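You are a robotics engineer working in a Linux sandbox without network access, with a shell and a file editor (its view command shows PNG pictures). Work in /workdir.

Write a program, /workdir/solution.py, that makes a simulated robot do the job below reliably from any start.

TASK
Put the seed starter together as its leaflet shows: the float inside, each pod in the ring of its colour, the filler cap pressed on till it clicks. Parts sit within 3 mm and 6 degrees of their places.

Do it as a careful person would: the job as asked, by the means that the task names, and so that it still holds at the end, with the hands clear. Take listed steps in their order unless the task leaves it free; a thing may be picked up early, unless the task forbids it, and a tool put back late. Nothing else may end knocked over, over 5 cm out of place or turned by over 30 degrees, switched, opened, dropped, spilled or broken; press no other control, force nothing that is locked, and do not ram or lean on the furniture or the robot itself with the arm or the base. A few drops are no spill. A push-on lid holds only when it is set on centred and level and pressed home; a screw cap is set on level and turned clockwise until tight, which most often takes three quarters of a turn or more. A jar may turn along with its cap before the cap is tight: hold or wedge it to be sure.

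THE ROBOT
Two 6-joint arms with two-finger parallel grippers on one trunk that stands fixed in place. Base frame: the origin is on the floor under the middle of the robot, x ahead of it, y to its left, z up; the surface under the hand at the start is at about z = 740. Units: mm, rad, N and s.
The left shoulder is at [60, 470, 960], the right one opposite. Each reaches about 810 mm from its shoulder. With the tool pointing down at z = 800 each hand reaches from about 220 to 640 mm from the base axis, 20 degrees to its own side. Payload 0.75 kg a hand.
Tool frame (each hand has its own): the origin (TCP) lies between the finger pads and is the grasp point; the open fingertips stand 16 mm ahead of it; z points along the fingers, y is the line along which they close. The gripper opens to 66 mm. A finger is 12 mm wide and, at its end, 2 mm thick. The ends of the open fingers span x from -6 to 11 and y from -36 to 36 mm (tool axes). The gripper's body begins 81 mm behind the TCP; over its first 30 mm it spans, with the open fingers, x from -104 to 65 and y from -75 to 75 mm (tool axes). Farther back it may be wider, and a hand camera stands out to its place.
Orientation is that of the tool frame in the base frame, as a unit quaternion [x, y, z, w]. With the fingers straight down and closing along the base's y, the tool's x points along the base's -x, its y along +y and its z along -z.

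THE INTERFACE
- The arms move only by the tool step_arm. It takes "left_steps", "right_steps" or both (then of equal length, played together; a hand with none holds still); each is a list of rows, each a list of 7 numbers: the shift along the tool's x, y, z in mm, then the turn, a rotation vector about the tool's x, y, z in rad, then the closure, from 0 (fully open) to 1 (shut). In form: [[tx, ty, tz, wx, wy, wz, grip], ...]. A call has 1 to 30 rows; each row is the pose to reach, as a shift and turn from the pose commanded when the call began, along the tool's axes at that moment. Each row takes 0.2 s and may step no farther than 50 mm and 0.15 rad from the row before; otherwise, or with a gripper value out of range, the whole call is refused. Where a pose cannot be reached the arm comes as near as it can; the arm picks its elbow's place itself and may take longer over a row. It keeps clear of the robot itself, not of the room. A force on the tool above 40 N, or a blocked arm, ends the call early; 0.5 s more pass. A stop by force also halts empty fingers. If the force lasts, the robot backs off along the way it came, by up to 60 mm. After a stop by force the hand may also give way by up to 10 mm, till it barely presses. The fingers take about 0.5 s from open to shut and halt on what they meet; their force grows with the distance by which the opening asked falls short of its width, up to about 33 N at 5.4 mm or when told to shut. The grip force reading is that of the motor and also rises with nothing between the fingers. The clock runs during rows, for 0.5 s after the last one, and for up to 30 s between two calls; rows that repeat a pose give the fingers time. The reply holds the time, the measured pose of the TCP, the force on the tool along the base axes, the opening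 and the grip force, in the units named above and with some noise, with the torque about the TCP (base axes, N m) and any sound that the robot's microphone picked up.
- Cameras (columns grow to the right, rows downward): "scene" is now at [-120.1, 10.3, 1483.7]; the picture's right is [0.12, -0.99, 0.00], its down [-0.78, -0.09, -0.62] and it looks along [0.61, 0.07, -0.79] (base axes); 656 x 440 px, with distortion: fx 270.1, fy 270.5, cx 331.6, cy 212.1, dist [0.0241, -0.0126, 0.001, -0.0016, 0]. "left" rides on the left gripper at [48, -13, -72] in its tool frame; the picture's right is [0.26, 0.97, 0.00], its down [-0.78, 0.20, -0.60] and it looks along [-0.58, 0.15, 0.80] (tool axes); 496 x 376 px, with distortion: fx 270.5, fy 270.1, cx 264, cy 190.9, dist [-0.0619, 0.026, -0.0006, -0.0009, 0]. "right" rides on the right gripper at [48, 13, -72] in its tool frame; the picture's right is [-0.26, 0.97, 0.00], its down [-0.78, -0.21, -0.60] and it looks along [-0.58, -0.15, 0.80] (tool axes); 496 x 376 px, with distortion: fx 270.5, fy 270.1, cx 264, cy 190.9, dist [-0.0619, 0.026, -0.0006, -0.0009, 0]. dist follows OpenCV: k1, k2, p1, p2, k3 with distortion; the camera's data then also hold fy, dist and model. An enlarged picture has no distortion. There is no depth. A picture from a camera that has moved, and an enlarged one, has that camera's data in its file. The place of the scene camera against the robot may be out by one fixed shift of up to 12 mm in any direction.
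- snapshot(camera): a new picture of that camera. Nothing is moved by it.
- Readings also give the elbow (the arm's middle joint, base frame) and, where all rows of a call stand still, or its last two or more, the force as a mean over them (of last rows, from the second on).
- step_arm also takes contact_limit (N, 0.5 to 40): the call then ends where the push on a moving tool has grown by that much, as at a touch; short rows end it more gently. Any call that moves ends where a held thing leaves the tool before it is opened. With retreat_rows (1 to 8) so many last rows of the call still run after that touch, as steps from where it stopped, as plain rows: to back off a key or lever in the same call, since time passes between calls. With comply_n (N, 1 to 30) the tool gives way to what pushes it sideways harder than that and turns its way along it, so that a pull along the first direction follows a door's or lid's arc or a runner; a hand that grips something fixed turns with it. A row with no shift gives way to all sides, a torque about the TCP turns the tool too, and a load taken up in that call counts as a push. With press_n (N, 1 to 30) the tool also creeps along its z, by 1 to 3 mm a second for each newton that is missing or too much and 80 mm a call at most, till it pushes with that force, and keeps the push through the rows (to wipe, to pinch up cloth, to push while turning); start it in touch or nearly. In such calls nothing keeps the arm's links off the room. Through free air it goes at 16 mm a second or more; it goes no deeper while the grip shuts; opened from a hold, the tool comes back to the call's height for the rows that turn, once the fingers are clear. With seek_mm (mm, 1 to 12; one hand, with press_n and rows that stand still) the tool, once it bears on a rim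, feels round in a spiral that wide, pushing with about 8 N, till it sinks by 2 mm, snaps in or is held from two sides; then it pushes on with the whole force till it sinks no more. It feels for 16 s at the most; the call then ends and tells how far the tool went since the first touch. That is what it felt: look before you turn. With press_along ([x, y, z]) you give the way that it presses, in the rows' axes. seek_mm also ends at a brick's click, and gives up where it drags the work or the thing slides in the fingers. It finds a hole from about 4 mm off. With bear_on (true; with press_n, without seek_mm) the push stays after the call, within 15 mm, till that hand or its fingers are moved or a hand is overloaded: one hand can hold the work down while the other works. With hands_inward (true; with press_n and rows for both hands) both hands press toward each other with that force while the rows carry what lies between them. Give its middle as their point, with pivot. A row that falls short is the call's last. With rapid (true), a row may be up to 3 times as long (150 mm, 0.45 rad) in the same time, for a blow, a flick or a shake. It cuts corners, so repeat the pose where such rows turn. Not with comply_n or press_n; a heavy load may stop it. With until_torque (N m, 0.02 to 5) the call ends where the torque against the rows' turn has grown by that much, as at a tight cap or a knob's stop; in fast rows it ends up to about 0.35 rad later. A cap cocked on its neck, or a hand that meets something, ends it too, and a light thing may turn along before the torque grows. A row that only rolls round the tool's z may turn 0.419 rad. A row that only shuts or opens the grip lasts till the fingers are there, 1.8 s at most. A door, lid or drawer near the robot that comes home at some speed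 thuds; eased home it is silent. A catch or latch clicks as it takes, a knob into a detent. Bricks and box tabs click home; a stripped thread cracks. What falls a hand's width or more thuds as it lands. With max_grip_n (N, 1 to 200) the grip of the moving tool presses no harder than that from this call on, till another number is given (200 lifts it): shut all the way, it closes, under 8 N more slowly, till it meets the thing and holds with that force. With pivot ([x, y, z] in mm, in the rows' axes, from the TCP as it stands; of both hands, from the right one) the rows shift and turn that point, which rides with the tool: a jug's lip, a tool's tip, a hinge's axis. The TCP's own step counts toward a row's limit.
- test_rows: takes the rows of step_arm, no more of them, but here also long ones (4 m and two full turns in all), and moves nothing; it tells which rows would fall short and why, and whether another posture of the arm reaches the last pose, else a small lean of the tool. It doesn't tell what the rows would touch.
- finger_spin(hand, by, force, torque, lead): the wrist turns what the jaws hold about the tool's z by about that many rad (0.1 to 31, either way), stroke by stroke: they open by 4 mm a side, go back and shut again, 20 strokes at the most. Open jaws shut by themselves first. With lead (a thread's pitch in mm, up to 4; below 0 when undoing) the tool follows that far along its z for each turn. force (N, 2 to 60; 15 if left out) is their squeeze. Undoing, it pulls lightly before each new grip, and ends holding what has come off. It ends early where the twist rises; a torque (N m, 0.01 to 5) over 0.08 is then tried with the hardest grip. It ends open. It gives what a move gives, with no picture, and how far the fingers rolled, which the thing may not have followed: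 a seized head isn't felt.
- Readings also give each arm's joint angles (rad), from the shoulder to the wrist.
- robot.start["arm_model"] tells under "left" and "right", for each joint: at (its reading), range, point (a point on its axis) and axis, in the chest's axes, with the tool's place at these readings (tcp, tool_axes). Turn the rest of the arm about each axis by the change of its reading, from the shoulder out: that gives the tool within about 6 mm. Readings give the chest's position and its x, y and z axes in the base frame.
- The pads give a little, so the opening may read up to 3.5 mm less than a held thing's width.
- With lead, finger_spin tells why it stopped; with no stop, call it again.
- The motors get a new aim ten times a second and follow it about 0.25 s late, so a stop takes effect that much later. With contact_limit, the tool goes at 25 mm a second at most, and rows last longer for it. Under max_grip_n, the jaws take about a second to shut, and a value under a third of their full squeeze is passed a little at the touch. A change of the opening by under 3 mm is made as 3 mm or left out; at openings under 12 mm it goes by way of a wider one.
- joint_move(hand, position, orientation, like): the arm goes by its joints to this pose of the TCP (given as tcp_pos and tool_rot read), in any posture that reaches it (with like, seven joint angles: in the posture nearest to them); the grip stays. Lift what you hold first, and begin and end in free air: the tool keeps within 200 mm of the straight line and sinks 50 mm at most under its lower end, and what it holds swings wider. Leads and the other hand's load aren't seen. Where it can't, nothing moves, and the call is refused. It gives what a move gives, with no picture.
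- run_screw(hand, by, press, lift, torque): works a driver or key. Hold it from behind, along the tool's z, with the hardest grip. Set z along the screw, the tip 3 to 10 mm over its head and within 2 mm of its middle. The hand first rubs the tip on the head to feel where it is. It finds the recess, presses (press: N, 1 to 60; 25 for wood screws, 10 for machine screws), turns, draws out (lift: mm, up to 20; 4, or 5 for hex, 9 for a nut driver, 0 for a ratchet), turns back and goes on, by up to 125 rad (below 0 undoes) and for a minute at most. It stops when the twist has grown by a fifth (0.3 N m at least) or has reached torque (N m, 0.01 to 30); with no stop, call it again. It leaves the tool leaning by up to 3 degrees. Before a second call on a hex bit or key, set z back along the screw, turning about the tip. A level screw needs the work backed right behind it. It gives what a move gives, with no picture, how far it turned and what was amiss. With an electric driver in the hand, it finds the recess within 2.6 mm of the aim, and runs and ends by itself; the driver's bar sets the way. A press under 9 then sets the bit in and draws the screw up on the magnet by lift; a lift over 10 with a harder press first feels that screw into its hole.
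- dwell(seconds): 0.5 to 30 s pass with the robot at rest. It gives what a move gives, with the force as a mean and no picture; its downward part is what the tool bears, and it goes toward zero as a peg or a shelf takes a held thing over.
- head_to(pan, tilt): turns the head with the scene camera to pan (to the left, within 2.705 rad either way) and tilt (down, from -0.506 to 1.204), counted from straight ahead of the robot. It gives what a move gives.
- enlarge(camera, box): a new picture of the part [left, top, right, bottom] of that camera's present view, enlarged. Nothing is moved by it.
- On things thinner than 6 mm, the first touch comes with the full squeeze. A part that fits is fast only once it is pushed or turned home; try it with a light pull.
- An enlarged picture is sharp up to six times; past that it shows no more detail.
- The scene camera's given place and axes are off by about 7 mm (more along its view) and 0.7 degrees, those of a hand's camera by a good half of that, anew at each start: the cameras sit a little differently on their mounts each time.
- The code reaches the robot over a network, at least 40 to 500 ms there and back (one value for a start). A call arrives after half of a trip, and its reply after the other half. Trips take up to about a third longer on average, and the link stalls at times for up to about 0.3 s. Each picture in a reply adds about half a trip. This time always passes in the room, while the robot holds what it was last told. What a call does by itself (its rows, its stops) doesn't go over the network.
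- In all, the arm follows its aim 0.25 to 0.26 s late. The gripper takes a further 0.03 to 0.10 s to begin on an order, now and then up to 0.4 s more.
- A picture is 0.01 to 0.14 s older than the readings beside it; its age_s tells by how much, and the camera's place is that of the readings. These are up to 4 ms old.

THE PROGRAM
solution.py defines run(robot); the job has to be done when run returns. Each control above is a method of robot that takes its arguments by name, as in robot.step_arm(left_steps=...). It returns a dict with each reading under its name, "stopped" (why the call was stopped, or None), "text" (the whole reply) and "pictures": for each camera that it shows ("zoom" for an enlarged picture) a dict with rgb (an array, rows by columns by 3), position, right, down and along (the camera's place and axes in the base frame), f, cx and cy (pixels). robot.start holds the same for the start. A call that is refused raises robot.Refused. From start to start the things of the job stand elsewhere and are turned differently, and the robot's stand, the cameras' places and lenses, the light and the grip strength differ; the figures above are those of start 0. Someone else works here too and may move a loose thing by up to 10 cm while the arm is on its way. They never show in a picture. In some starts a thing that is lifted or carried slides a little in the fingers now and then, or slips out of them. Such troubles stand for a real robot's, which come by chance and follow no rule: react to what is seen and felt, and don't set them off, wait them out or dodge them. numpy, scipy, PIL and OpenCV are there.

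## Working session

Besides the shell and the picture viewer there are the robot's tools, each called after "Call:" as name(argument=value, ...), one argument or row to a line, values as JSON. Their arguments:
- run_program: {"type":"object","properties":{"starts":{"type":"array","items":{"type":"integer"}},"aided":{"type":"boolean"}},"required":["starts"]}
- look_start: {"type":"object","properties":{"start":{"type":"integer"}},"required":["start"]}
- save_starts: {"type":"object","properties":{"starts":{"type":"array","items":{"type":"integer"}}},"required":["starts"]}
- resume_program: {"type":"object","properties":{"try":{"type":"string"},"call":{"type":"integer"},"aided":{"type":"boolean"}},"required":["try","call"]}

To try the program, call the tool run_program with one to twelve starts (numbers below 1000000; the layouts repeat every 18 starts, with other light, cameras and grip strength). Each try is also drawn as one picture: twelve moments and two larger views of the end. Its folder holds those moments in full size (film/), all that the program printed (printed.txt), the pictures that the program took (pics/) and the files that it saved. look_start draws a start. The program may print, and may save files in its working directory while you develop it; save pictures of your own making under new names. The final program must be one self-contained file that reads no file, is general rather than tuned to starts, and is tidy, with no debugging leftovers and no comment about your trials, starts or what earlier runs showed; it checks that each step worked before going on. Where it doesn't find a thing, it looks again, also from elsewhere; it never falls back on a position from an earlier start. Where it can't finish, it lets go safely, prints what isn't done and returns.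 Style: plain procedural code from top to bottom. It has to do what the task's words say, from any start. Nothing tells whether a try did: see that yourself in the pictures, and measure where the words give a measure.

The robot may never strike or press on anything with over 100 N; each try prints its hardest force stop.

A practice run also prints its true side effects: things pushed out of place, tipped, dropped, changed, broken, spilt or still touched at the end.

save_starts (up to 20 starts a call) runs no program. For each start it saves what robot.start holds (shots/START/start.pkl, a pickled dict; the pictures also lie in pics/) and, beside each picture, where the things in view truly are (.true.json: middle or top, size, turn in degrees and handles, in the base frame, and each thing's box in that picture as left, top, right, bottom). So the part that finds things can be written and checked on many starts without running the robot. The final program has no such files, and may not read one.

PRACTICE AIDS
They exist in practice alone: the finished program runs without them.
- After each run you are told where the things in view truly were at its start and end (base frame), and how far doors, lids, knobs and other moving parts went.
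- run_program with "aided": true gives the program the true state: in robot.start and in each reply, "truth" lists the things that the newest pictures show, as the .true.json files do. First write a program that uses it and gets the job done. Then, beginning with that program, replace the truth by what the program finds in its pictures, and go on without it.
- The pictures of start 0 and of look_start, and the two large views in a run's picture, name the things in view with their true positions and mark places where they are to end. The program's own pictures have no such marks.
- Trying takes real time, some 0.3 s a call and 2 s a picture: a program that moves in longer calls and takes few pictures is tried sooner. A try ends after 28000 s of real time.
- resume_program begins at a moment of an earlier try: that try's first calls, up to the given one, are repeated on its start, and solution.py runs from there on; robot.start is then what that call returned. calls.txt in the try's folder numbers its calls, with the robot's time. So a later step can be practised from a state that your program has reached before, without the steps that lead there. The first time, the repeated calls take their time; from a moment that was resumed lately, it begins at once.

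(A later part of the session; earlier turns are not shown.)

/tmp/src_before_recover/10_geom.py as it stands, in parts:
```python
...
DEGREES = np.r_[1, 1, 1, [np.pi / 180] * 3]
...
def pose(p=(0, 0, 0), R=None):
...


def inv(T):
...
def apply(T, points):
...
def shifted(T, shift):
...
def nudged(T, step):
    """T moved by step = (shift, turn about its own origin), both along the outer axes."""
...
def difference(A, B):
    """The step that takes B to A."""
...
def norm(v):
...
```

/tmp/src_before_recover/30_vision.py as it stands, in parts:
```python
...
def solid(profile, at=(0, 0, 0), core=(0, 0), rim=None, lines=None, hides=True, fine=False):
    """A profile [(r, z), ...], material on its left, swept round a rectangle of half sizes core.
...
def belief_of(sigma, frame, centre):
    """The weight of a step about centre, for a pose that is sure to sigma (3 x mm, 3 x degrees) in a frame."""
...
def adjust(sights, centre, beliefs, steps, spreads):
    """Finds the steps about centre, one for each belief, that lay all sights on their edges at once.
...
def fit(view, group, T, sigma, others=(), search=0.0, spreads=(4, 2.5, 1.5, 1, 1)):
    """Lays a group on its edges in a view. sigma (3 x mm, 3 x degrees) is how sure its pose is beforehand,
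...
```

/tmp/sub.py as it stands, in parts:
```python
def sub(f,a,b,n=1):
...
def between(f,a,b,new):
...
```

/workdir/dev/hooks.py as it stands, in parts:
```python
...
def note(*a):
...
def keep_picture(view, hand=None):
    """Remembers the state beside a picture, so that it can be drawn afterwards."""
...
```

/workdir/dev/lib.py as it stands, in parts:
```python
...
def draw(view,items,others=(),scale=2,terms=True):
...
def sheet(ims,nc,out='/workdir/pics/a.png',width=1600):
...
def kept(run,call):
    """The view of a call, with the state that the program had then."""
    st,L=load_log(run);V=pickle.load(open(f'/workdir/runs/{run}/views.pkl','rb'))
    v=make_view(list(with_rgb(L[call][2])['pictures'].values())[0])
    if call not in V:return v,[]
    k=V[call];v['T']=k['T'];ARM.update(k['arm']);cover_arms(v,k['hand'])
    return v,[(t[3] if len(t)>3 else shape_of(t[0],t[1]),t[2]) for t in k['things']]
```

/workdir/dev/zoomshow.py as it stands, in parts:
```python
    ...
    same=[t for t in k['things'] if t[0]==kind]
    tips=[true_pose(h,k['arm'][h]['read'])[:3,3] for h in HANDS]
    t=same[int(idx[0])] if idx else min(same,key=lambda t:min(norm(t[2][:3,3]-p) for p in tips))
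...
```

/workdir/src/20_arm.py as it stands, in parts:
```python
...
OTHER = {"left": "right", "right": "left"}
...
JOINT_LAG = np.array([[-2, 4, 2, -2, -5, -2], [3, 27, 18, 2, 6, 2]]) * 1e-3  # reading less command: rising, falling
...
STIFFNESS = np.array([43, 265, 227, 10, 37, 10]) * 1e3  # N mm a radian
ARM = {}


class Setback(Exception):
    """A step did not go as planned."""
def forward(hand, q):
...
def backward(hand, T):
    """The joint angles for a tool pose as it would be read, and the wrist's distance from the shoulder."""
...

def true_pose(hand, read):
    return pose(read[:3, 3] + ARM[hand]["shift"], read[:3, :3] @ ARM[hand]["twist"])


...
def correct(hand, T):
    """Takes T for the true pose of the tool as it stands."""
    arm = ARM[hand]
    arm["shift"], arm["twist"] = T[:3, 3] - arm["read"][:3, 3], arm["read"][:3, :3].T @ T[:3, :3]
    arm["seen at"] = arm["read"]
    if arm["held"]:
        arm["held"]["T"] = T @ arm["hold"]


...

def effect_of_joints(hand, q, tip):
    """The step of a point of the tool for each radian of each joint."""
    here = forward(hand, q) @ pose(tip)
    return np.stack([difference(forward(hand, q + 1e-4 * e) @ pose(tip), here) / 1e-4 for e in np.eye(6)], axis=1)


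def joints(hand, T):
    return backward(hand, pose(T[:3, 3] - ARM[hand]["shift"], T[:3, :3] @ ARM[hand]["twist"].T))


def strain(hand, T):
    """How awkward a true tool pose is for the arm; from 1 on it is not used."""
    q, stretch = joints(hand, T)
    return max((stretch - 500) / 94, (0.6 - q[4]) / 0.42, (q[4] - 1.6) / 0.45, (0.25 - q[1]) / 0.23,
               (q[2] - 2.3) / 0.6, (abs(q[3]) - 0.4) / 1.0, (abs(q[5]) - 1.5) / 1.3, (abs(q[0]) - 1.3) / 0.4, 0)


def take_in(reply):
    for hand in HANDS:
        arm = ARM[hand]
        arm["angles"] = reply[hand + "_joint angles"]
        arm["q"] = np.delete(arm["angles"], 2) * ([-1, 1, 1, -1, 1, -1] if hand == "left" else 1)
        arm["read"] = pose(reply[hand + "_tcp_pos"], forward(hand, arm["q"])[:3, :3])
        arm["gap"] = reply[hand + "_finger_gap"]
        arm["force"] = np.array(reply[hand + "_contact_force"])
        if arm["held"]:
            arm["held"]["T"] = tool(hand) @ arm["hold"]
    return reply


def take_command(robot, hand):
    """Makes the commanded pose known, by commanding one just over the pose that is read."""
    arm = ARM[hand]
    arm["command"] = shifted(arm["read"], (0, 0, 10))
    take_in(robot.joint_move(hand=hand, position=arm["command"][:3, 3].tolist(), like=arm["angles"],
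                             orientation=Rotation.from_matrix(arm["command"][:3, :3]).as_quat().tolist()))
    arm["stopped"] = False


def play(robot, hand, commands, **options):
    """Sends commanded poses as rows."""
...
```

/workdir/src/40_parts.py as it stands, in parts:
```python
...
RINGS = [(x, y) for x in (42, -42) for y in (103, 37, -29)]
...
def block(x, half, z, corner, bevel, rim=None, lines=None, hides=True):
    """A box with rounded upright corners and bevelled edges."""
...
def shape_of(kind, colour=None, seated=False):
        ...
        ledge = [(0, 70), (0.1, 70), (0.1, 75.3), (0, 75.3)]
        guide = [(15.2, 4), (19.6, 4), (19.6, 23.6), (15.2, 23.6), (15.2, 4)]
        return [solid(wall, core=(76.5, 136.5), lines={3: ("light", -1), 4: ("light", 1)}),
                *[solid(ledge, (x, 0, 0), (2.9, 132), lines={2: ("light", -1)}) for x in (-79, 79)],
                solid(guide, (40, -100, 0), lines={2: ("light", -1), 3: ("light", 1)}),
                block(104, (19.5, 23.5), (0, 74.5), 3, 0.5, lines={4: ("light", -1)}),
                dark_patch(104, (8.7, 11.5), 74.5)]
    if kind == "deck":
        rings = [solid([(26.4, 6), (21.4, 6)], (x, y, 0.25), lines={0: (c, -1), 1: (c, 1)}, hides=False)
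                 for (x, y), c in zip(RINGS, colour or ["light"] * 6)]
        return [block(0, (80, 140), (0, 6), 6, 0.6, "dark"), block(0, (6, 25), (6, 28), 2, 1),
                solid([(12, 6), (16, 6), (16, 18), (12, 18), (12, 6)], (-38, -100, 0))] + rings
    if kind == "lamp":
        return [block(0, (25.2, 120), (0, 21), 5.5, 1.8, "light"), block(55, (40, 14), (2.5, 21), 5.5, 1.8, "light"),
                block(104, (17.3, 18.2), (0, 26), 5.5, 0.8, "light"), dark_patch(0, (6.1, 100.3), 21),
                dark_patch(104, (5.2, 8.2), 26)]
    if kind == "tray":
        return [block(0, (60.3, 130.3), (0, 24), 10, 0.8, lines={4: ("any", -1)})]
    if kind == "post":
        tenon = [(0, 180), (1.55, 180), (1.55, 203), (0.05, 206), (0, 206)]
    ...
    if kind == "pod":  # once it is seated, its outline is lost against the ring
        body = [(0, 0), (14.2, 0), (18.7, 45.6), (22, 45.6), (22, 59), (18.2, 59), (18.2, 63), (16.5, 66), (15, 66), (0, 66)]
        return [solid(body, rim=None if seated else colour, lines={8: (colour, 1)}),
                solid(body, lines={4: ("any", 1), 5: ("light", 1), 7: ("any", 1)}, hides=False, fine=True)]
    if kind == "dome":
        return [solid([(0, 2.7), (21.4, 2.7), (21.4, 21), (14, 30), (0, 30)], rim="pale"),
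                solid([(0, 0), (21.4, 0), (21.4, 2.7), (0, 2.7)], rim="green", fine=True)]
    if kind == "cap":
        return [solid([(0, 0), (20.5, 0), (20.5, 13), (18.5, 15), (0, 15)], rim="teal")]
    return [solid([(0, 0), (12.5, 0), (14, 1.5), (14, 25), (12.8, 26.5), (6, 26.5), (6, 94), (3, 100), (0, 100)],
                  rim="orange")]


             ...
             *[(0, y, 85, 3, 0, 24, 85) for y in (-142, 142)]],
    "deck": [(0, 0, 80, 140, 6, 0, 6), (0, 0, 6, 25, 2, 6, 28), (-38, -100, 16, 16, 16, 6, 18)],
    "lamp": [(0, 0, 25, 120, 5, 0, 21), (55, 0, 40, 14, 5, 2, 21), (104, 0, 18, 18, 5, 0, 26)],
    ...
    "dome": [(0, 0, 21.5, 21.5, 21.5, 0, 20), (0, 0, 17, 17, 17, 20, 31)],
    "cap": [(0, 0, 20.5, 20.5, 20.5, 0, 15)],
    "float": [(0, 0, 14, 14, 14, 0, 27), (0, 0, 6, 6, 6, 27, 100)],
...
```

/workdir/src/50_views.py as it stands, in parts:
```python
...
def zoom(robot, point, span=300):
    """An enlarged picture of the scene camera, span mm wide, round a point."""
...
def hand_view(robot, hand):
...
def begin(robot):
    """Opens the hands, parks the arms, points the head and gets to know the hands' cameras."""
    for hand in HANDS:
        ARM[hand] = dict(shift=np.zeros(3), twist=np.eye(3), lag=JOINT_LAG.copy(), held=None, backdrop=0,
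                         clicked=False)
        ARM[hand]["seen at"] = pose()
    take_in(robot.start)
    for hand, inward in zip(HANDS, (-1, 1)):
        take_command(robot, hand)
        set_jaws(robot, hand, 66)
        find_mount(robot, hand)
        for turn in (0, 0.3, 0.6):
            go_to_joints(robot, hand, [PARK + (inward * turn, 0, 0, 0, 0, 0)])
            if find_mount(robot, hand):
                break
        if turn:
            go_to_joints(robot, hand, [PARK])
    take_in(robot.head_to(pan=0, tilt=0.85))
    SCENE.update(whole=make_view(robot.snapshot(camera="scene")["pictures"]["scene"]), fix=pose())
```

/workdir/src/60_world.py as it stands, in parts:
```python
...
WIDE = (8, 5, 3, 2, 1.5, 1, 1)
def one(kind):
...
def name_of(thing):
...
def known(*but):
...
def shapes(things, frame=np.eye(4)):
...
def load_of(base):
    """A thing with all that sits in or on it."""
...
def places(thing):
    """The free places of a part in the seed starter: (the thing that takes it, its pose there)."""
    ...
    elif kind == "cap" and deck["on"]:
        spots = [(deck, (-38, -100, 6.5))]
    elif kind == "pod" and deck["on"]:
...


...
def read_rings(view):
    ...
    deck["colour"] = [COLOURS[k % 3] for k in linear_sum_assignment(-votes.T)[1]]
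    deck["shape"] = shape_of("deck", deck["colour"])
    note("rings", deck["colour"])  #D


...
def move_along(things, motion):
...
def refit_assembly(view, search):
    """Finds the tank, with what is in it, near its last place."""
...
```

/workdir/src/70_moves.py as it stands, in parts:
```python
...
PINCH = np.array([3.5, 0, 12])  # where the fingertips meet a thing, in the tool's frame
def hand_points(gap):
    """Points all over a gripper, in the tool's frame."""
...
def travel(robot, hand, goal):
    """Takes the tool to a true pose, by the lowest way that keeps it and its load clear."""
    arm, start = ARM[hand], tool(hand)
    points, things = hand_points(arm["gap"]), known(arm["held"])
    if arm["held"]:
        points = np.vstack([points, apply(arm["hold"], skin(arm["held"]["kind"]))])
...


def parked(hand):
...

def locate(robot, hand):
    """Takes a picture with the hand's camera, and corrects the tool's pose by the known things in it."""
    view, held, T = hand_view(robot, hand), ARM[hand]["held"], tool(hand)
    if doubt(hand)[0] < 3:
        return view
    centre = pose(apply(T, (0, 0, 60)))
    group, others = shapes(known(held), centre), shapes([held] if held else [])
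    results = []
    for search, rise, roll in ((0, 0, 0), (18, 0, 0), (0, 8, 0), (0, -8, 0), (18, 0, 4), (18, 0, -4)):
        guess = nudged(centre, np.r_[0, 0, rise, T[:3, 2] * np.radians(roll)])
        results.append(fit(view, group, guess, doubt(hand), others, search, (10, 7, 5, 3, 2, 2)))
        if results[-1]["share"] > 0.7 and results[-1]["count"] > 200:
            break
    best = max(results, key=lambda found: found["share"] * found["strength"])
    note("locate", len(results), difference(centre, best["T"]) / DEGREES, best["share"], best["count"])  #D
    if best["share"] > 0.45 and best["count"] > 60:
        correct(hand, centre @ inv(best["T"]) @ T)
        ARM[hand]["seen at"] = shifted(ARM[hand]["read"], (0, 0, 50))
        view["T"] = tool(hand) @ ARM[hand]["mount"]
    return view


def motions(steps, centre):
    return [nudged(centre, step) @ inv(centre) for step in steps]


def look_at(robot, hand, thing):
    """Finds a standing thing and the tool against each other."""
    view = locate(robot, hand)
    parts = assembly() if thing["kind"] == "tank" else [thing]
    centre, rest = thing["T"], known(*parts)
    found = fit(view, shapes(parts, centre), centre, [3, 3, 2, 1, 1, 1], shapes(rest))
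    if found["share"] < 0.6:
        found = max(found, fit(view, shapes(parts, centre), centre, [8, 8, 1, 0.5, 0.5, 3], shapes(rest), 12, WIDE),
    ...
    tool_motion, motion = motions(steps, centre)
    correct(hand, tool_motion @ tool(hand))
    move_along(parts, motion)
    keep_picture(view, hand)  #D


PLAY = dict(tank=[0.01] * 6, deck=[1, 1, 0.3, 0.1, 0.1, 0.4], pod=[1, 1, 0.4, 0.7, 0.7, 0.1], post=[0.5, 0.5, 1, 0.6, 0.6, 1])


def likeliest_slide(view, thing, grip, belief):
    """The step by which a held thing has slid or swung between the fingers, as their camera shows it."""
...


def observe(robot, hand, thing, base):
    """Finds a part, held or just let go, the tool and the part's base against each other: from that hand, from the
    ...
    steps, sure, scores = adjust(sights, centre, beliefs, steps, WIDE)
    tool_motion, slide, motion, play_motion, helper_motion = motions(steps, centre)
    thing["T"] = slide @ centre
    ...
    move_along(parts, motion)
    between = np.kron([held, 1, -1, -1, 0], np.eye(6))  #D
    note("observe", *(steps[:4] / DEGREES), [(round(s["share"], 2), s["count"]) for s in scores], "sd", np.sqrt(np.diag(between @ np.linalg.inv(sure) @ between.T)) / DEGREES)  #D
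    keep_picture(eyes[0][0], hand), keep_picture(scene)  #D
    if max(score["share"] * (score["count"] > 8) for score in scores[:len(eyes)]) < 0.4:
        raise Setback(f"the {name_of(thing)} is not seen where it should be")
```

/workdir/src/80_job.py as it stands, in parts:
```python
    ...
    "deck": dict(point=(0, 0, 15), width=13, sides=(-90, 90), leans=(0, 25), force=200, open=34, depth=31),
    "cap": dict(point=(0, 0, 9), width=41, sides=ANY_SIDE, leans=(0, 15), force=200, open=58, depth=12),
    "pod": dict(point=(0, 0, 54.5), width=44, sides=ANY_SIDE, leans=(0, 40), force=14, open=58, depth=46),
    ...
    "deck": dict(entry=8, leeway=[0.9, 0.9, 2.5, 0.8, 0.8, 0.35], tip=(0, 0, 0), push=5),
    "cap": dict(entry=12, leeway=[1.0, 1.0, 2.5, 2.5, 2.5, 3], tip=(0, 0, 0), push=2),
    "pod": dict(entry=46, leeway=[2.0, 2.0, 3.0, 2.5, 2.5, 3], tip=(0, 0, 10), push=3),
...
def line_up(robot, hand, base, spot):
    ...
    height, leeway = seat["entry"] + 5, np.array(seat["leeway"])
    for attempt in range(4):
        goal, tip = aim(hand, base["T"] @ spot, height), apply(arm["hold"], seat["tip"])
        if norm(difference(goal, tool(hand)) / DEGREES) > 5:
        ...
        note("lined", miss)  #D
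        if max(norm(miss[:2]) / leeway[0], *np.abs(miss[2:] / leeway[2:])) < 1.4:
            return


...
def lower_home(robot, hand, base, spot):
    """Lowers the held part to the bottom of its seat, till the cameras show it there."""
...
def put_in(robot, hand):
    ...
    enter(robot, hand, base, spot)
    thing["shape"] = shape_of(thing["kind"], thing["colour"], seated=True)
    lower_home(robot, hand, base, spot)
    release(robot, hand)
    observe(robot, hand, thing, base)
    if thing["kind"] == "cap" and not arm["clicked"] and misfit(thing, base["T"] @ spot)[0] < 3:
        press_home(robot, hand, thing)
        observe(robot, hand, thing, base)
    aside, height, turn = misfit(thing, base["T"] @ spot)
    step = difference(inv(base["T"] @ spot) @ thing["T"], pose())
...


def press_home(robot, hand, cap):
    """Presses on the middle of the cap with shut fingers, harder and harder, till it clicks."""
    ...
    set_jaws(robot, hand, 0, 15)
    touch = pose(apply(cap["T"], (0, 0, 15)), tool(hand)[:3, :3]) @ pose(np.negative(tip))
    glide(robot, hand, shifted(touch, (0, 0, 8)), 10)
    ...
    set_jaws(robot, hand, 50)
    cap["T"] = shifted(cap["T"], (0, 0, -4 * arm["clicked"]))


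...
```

```bash
cd /workdir; cat > /tmp/a.py <<'EOF'
import re,glob,numpy as np
for f in ('runs/019_start21/notes.txt','runs/019_start22/notes.txt'):
    kind='';out={}
    for l in open(f):
        if '=====' in l:kind=l.split()[-1]
        if ' observe ' in l:
            if '22' in f and kind=='dome':break
            s=[(float(a),int(b)) for a,b in re.findall(r'\((\d\.\d\d) (\d+)\)',l)];n=len(s)//3
            vis=lambda p:p[1]/max(p[0],.01)
            hand=(s[n][1]+s[2*n][1])/max(vis(s[n])+vis(s[2*n]),1)
            out.setdefault(kind,[]).append((s[0][0],s[0][1],hand,s[n][1]+s[2*n][1]))
    for k,v in out.items():print(k,len(v),'min',np.min(v,0).round(2),'med',np.median(v,0).round(2))
EOF
python3 /tmp/a.py; grep seated runs/019_start21/notes.txt | tail -2 | cut -c1-420
cat > /tmp/e.py <<'EOF'
exec(open('/tmp/sub.py').read())
between('src/20_arm.py','def true_pose(','def strain(','''def effect_of_joints(hand, q, tip):
    """The step of a point of the tool for each radian of each joint."""
    here = forward(hand, q) @ pose(tip)
    return np.stack([difference(forward(hand, q + 1e-4 * e) @ pose(tip), here) / 1e-4 for e in np.eye(6)], axis=1)


def expected(hand, read):
    """The pose of a tool that reads so, by what is learnt of the errors of its joints, its base and its own mount."""
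    arm = ARM[hand]
    return arm["base"] @ forward(hand, backward(hand, read)[0] + arm["errors"][:6]) @ arm["tip"]


def effect_of_errors(hand):
    """How these errors move the tool as it stands."""
    arm, base = ARM[hand], np.eye(6)
    base[:3, 3:] = np.cross(np.eye(3), arm["read"][:3, 3] - MIDDLE).T
    return np.c_[effect_of_joints(hand, arm["q"], (0, 0, 0)), base, np.kron(np.eye(2), arm["read"][:3, :3])]


def true_pose(hand, read):
    T = expected(hand, read)
    return pose(T[:3, 3] + ARM[hand]["shift"], T[:3, :3] @ ARM[hand]["twist"])


def joints(hand, T):
    """The joint readings for a true tool pose, and the wrist's distance from the shoulder."""
    arm = ARM[hand]
    T = pose(T[:3, 3] - arm["shift"], T[:3, :3] @ arm["twist"].T)
    q, stretch = backward(hand, inv(arm["base"]) @ T @ inv(arm["tip"]))
    return q - arm["errors"][:6], stretch


def tool(hand):
    """Where the tool truly is, by its reading and what the cameras showed of its error."""
    return true_pose(hand, ARM[hand]["read"])


def learn(hand, T):
    """Updates the arm's errors by a sighting of the tool at T. A surprising sighting counts less."""
    arm, effect = ARM[hand], effect_of_errors(hand)
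    surprise, spread = difference(T, expected(hand, arm["read"])), effect @ arm["spread"] @ effect.T
    noise = np.diag((SIGHTING * DEGREES) ** 2)
    noise *= max(1, surprise @ np.linalg.solve(spread + noise, surprise) / 5)
    gain = arm["spread"] @ effect.T @ inv(spread + noise)
    arm["errors"], arm["spread"] = arm["errors"] + gain @ surprise, arm["spread"] - gain @ effect @ arm["spread"]
    arm["base"], arm["tip"] = nudged(pose(MIDDLE), arm["errors"][6:12]) @ pose(-MIDDLE), nudged(pose(), arm["errors"][12:])


def correct(hand, T):
    """Takes T for the true pose of the tool as it stands."""
    arm, guess = ARM[hand], expected(hand, ARM[hand]["read"])
    arm["shift"], arm["twist"] = T[:3, 3] - guess[:3, 3], guess[:3, :3].T @ T[:3, :3]
    arm["seen at"] = arm["read"]
    if arm["held"]:
        arm["held"]["T"] = T @ arm["hold"]


def way_unseen(hand):
    """How far the tool went since it was last seen."""
    step = difference(ARM[hand]["read"], ARM[hand]["seen at"])
    return norm(step[:3]) + 300 * norm(step[3:])


def doubt(hand):
    """How sure the tool's pose is (3 x mm, 3 x degrees)."""
    effect = effect_of_errors(hand)
    most = np.sqrt((np.diag(effect @ ARM[hand]["spread"] @ effect.T) / DEGREES ** 2).reshape(2, 3).max(axis=1))
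    return np.repeat(np.minimum((0.8, 0.3) + way_unseen(hand) * np.array([0.03, 0.008]),
                                np.hypot(most, (2.2, 0.6)).clip(0, (7, 2))), 3)


''')
sub('src/20_arm.py','ARM = {}\n','''ERRORS = np.r_[[0.03] * 6, np.tile(DEGREES, 2) * np.repeat([5, 0.5, 3, 1], 3)]  # likely sizes: joints, base, tool
SIGHTING = np.repeat([1.8, 0.7], 3)  # how far one sighting of the tool strays from them
MIDDLE = np.array([450.0, 0, 800])
ARM = {}
''')
between('src/50_views.py','        ARM[hand] = dict(shift','    take_in(robot.start)','''        ARM[hand] = dict(errors=np.zeros(18), spread=np.diag(ERRORS ** 2), base=pose(), tip=pose(), shift=np.zeros(3),
                         twist=np.eye(3), lag=JOINT_LAG.copy(), held=None, backdrop=0, clicked=False)
        ARM[hand]["seen at"] = pose()
''')
sub('src/70_moves.py','''    arm, start = ARM[hand], tool(hand)
    points, things = hand_points(arm["gap"]), known(arm["held"])
''','''    arm = ARM[hand]
    if norm(goal[:3, 3] - tool(hand)[:3, 3]) > 120:
        arm.update(shift=np.zeros(3), twist=np.eye(3))
    start, points, things = tool(hand), hand_points(arm["gap"]), known(arm["held"])
''')
between('src/70_moves.py','def locate(','def motions(','''def locate(robot, hand):
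    """Takes a picture with the hand's camera. After a long move, it corrects the tool's pose by the known things."""
    view, held, T = hand_view(robot, hand), ARM[hand]["held"], tool(hand)
    if way_unseen(hand) < 70:
        return view
    centre, sigma = pose(apply(T, (0, 0, 40))), doubt(hand)
    group, others = shapes(known(held), centre), shapes([held] if held else [])
    results = []
    for search, rise, roll in ((0, 0, 0), (2.5, 0, 0), (0, 1.3, 0), (0, -1.3, 0), (2.5, 0, 2), (2.5, 0, -2)):
        guess = nudged(centre, np.r_[0, 0, rise * sigma[0], T[:3, 2] * np.radians(roll * sigma[3])])
        found = fit(view, group, guess, sigma, others, search * sigma[0], (min(2 * sigma[0], 10), 5, 4, 3, 2, 2))
        surprise = norm(difference(found["T"], centre) / DEGREES / sigma)
        results.append((found["share"] * found["strength"] * (1 - 0.005 * surprise ** 2), found))
        if found["share"] > 0.7 and found["count"] > 150:
            break
    best = max(results, key=lambda result: result[0])[1]
    note("locate", len(results), sigma[2:4], difference(centre, best["T"]) / DEGREES, best["share"], best["count"])  #D
    if best["share"] > 0.55 and best["count"] > 50:
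        correct(hand, centre @ inv(best["T"]) @ T)
        ARM[hand]["seen at"] = shifted(ARM[hand]["read"], (0, 0, 50))
        view["T"] = tool(hand) @ ARM[hand]["mount"]
    return view


def sighted(hand, motion, scores):
    """Corrects a tool's pose by what its camera showed, and learns from it if the fit was a clear one."""
    T, count = motion @ tool(hand), sum(score["count"] for score in scores)
    if count > max(100, 0.68 * sum(score["visible"] for score in scores)):
        learn(hand, T)
    correct(hand, T)


''')
sub('src/70_moves.py','''    correct(hand, tool_motion @ tool(hand))
    move_along(parts, motion)
    keep_picture''','''    sighted(hand, tool_motion, scores)
    move_along(parts, motion)
    keep_picture''')
between('src/70_moves.py','''    tool_motion, slide, motion, play_motion''',None,'''    between = np.kron([held, 1, -1, -1, 0], np.eye(6))  #D
    note("observe", *(steps[:4] / DEGREES), [(round(s["share"], 2), s["count"]) for s in scores], "sd", np.sqrt(np.diag(between @ np.linalg.inv(sure) @ between.T)) / DEGREES)  #D
    keep_picture(eyes[0][0], hand), keep_picture(scene)  #D
    part_seen, bearings = scores[:len(eyes)], [scores[len(eyes) + k::len(eyes)] for k in range(len(eyes))]
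    if max(score["share"] * (score["count"] > 8) for score in part_seen) < 0.45:
        raise Setback(f"the {name_of(thing)} is not seen where it should be")
    if sum(score["count"] - 0.5 * score["visible"] for score in bearings[0]) < -30:
        raise Setback(f"the {hand} hand's camera does not show the tank as it should")
    tool_motion, slide, motion, play_motion, helper_motion = motions(steps, centre)
    thing["T"] = slide @ centre
    arm["hold"] = inv(tool(hand)) @ thing["T"]
    sighted(hand, tool_motion, bearings[0])
    if not parked(helper):
        sighted(helper, helper_motion, bearings[2])
        keep_picture(eyes[2][0], helper)  #D
    move_along(seat, play_motion)
    move_along(parts, motion)
    keep_picture(eyes[0][0], hand), keep_picture(scene)  #D
''')
# cap
sub('src/40_parts.py','solid([(12, 6), (16, 6), (16, 18), (12, 18), (12, 6)], (-38, -100, 0))','solid([(12, 6), (15.7, 6), (15.7, 16.6), (12, 16.6), (12, 6)], (-36, -100, 0))')
sub('src/40_parts.py','''        return [solid([(0, 0), (20.5, 0), (20.5, 13), (18.5, 15), (0, 15)], rim="teal")]''','''        body = [(0, 0), (20.1, 0), (20.1, 15.2), (18.4, 18), (0, 18)]
        return [solid(body, rim="teal"), solid(body, lines={2: ("any", 1), 3: ("any", 1)}, hides=False, fine=True)]''')
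sub('src/40_parts.py','(-38, -100, 16, 16, 16, 6, 18)','(-36, -100, 16, 16, 16, 6, 17)')
sub('src/40_parts.py','"cap": [(0, 0, 20.5, 20.5, 20.5, 0, 15)]','"cap": [(0, 0, 20, 20, 20, 0, 18)]')
sub('src/60_world.py','(-38, -100, 6.5)','(-36, -100, 6.3)')
sub('src/80_job.py','"cap": dict(point=(0, 0, 9), width=41','"cap": dict(point=(0, 0, 9.5), width=40')
sub('src/80_job.py','"cap": dict(entry=12','"cap": dict(entry=11')
sub('src/80_job.py','apply(cap["T"], (0, 0, 15))','apply(cap["T"], (0, 0, 18))')
sub('src/80_job.py','''    cap["T"] = shifted(cap["T"], (0, 0, -4 * arm["clicked"]))
''','')
sub('src/80_job.py','''        press_home(robot, hand, thing)
''','''        press_home(robot, hand, thing)
        thing["T"] = base["T"] @ spot if arm["clicked"] else thing["T"]
''')
sub('src/80_job.py','''        if max(norm(miss[:2]) / leeway[0], *np.abs(miss[2:] / leeway[2:])) < 1.4:
            return
''','''        if max(norm(miss[:2]) / leeway[0], *np.abs(miss[2:] / leeway[2:])) < (1.4 if attempt < 3 else 2.5):
            return
    raise Setback(f"the {name_of(arm['held'])} cannot be lined up with its seat")
''')
sub('src/80_job.py','''    for attempt in range(4):
        goal, tip = aim''','''    for attempt in range(6):
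        goal, tip = aim''')
EOF
python3 /tmp/e.py && dev/build.sh
```

```text
float 4 min [  0.89  54.     0.56 136.  ] med [  0.96  73.     0.66 187.  ]
deck 8 min [  0.74 319.     0.     0.  ] med [  0.9  375.     0.57  61.5 ]
cap 15 min [  0.79  44.     0.79 277.  ] med [  0.96  70.     0.85 328.  ]
pod 24 min [  0.62  88.     0.56 170.  ] med [  0.8  147.     0.73 409.5 ]
dome 26 min [  0.57  66.     0.51 190.  ] med [  0.8   96.5    0.61 328.  ]
post 6 min [  0.87 178.     0.     0.  ] med [  0.92 182.     0.     0.  ]
lamp 12 min [  0.62 181.     0.     0.  ] med [  0.85 271.     0.     0.  ]
float 4 min [  0.93  63.     0.64 157.  ] med [  0.97  75.5    0.66 187.  ]
deck 6 min [  0.71 316.     0.     0.  ] med [  0.91 361.     0.62  28.5 ]
cap 6 min [  0.52  34.     0.77 297.  ] med [  0.98  76.     0.86 324.  ]
pod 24 min [  0.67  90.     0.57 175.  ] med [  0.8  152.     0.73 395.  ]
[712 893s]   seated ((deck 0.45 358) (cap 0.89 38) (pod 0.00 0) (dome 0.91 45) (pod 0.00 0) (dome 0.81 46) (pod 0.00 0) (dome 1.00 46) (pod 0.00 0) (dome 0.97 46) (pod 0.00 0) (dome 0.93 40) (pod 0.00 0) (dome 0.86 40) (post 0.93 139) (float 1.00 17))
[786 975s]   seated ((deck 0.52 320) (cap 0.92 38) (pod 0.00 0) (dome 0.96 26) (pod 0.00 0) (dome 0.82 46) (pod 0.00 0) (dome 1.00 46) (pod 0.00 0) (dome 1.00 46) (pod 0.00 0) (dome 0.96 26) (pod 0.00 0) (dome 0.91 25) (post 0.82 33) (lamp 0.82 375) (float 1.00 17))
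```

```bash
cd /workdir; grep observe runs/019_start21/notes.txt | awk '{print $1}' | tr -d '[' | tr '\n' ' '; python3 - <<'EOF'
exec(open('/workdir/dev/lib.py').read())
ims=[]
for c in (468,541,610,642):
    try:
        v,items=kept('019_start21',c)
    except Exception as e: print(c,e);continue
    im=draw(v,items,scale=2);ims.append(im[:420])
sheet(ims,2,width=2000)
EOF
```

```text
73 76 80 85 106 115 122 127 131 134 137 143 161 165 170 174 179 184 202 205 210 215 233 239 243 248 258 278 283 287 292 311 314 318 323 341 345 349 354 372 375 379 384 402 406 410 415 434 437 441 446 464 469 473 478 498 502 507 510 513 519 538 542 546 551 570 578 582 587 606 611 615 620 639 643 647 652 676 685 690 694 698 704 725 732 738 742 747 751 755 759 764 768 772 778 468 'base'
541 'base'
610 'base'
642 'base'Traceback (most recent call last):
  File "<stdin>", line 8, in <module>
  File "<string>", line 23, in sheet
ValueError: max() iterable argument is empty
```

View /workdir/pics/a.png

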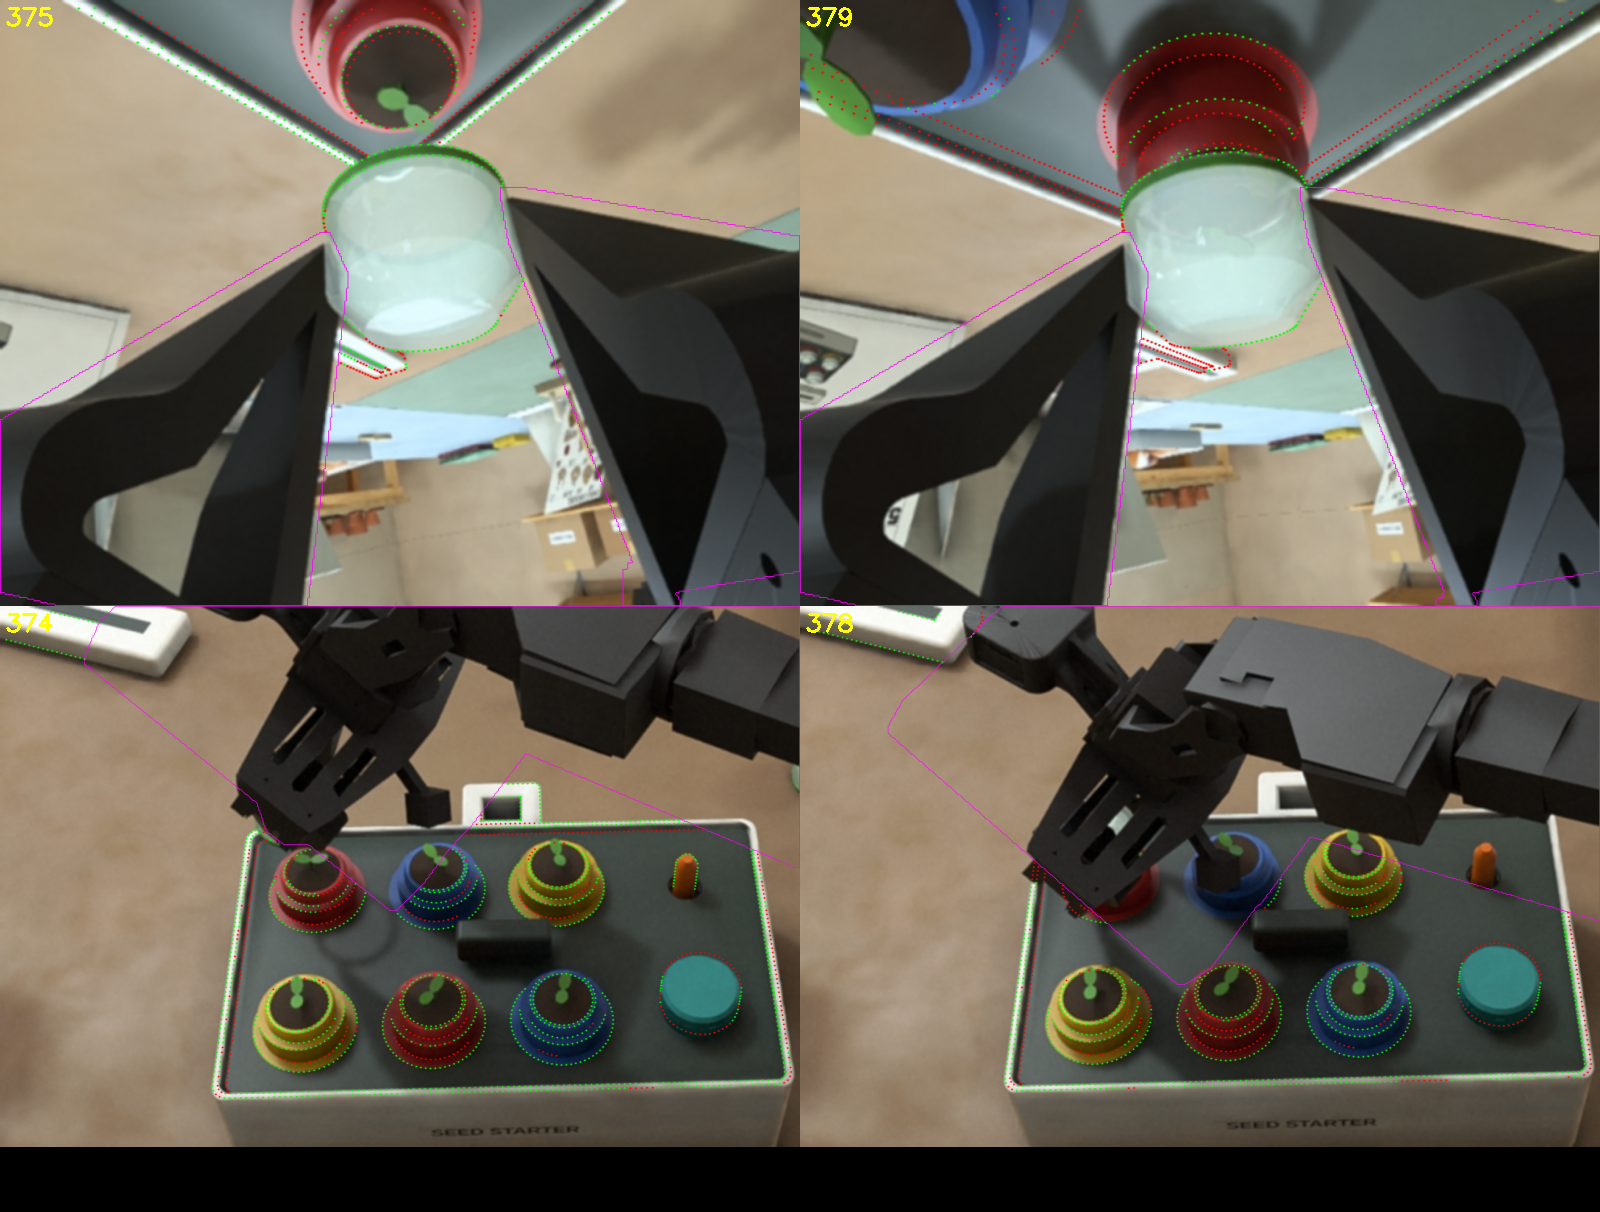

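```bash
cd /workdir; sed -i "s/k=V\[call\];v\['T'\]=k\['T'\];ARM.update(k\['arm'\])/k=V[call];v['T']=k['T'];ARM.update({h:{**dict(errors=np.zeros(18),base=pose(),tip=pose()),**a} for h,a in k['arm'].items()})/" dev/lib.py; sed -i "s/tips=\[true_pose(h,k\['arm'\]\[h\]\['read'\])/tips=[tool(h)/" dev/zoomshow.py; rm pics/a.png; python3 - <<'EOF'
exec(open('/workdir/dev/lib.py').read())
ims=[]
for c in (468,541,610,642):
    v,items=kept('019_start21',c)
    im=draw(v,items,scale=2);ims.append(im[:400])
sheet(ims,2,width=2000)
EOF
```

```text
(no output)
```

View /workdir/pics/a.png

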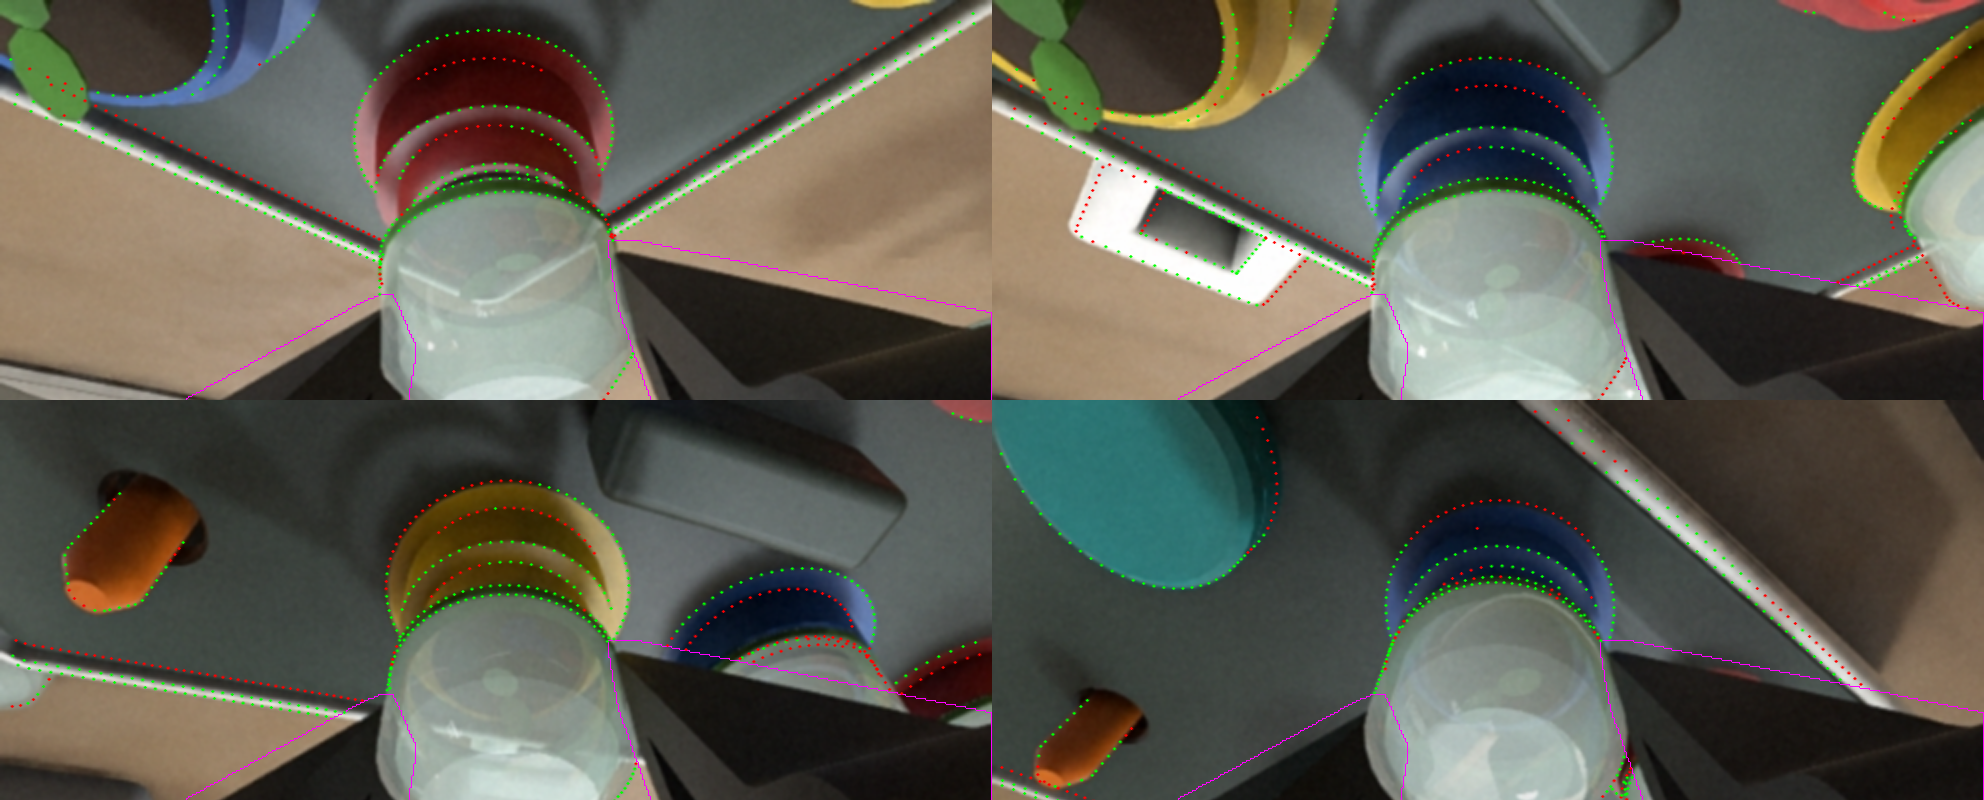

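```bash
cd /workdir; cat > /tmp/e.py <<'EOF'
exec(open('/tmp/sub.py').read())
between('src/40_parts.py','        rings = [solid([(26.4','                solid([(12, 6)','''        rings = [solid([(26.4, 6), (21.4, 6)], (x, y, 0.25), lines={0: (c, -1), 1: not seated and (c, 1)}, hides=False)
                 for (x, y), c in zip(RINGS, colour or ["light"] * 6)]
        return [block(0, (80, 140), (0, 6), 6, 0.6, "any" if seated else "dark"), block(0, (6, 25), (6, 28), 2, 1),
''')
between('src/70_moves.py','PLAY = dict','def likeliest_slide','''# How far the parts that carry others may have moved unseen (3 x mm, 3 x degrees).
PLAY = dict(tank=[0.5, 0.5, 0.2, 0.1, 0.1, 0.2], deck=[1, 1, 0.3, 0.1, 0.1, 0.4], pod=[1, 1, 0.4, 0.7, 0.7, 0.1],
            post=[0.5, 0.5, 1, 0.6, 0.6, 1])


''')
between('src/70_moves.py','def observe(',None,'''def layers(base):
    """The things that carry one another from the tank up to base, each with all that moves only as it does."""
    found, above = [], []
    while base:
        found.insert(0, [part for part in load_of(base) if not any(part is other for other in above)])
        base, above = base["on"], load_of(base)
    return found


def observe(robot, hand, thing, base):
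    """Finds a part, held or just let go, the tool and the part's base against each other: from that hand, from the
    head, and from the other hand if it is watching."""
    arm, helper, groups = ARM[hand], OTHER[hand], layers(base)
    held = arm["held"] is thing
    scene = zoom(robot, (thing["T"][:3, 3] + one("tank")["T"][:3, 3] + (0, 0, 110)) / 2, 420)
    if not refit_assembly(scene, 10):
        raise Setback("the tank is not where it was")
    by_tool, by_slide, by_helper, *by_play = np.eye(3 + len(groups))
    by_group = np.cumsum(by_play, axis=0)
    eyes = [(locate(robot, hand), by_tool), (scene, 0)]
    if not parked(helper):
        eyes.append((locate(robot, helper), by_helper))
    centre, grip = thing["T"], tool(hand) @ pose(PINCH)
    beliefs = [belief_of(doubt(hand), grip, centre),
               belief_of([3, 1, 3, 2, 5, 2], grip, centre) if held else belief_of([2, 2, 2, 3, 3, 2], centre, centre),
               belief_of(doubt(helper), tool(helper), centre),
               *[belief_of(PLAY[group[0]["kind"]], group[0]["T"], centre) for group in groups]]
    sights = [(view, shapes(things, centre), shapes(known(*things)), moves - eye_moves)
              for things, moves in (([thing], held * by_tool + by_slide), *zip(groups, by_group))
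              for view, eye_moves in eyes]
    steps = np.outer(by_slide, likeliest_slide(eyes[0][0], thing, grip, beliefs[1]) if held else np.zeros(6))
    steps, _, scores = adjust(sights, centre, beliefs, steps, WIDE)
    note("observe", *(steps[[0, 1, -1]] / DEGREES), [(round(s["share"], 2), s["count"]) for s in scores])  #D
    keep_picture(eyes[0][0], hand), keep_picture(scene)  #D
    bearings = [scores[len(eyes) + k::len(eyes)] for k in range(len(eyes))]
    if max(score["share"] * (score["count"] > 8) for score in scores[:len(eyes)]) < 0.45:
        raise Setback(f"the {name_of(thing)} is not seen where it should be")
    if sum(score["count"] - 0.5 * score["visible"] for score in bearings[0]) < -30:
        raise Setback(f"the {hand} hand's camera does not show the tank as it should")
    tool_motion, slide, helper_motion = motions(steps[:3], centre)
    thing["T"] = slide @ centre
    arm["hold"] = inv(tool(hand)) @ thing["T"]
    sighted(hand, tool_motion, bearings[0])
    if not parked(helper):
        sighted(helper, helper_motion, bearings[2])
        keep_picture(eyes[2][0], helper)  #D
    for group, motion in zip(groups, motions(by_group @ steps, centre)):
        move_along(group, motion)
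    keep_picture(eyes[0][0], hand), keep_picture(scene)  #D
''')
sub('src/80_job.py','''    thing["shape"] = shape_of(thing["kind"], thing["colour"], seated=True)
    lower_home(robot, hand, base, spot)
''','''    thing["shape"] = shape_of(thing["kind"], thing["colour"], seated=True)
    lower_home(robot, hand, base, spot)
''')
sub('src/60_world.py','deck["shape"] = shape_of("deck", deck["colour"])','deck["shape"] = shape_of("deck", deck["colour"], bool(deck["on"]))')
EOF
python3 /tmp/e.py && dev/build.sh
cat > dev/brief.sh <<'EOF'
#!/bin/bash
# brief.sh RUN : one line per part
for d in /workdir/runs/$1*; do echo "== $(basename $d)"; python3 - $d/notes.txt <<'PY'
import sys,re
out=[];cur=None
for l in open(sys.argv[1]):
    m=re.match(r'\[(\d+) (\d+)s\] (.*)',l)
    if not m:continue
    n,t,r=m.groups();w=r.split()
    if w[0]=='=====':cur=[f'{w[1]}@{n}'];out.append(cur)
    elif cur is None:continue
    elif w[0]=='lined':cur.append('l')
    elif w[0]=='wiggled':cur.append('W')
    elif w[0]=='seen':cur.append('s')
    elif w[0]=='press':cur.append('p')
    elif w[0]=='left':cur.append('(%.1f %.1f %.1f)'%tuple(map(float,w[1:4])))
    elif w[0] in('SETBACK','!!','lost','turned'):cur.append(f'\n   [{n}] {r[:200]}\n   ')
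    elif w[0]=='real':cur.append(f'\n{t}s {r}')
print(' | '.join(c[0]+' '+''.join(c[1:]) for c in out))
PY
done
EOF
chmod +x dev/brief.sh
```

```text
(no output)
```

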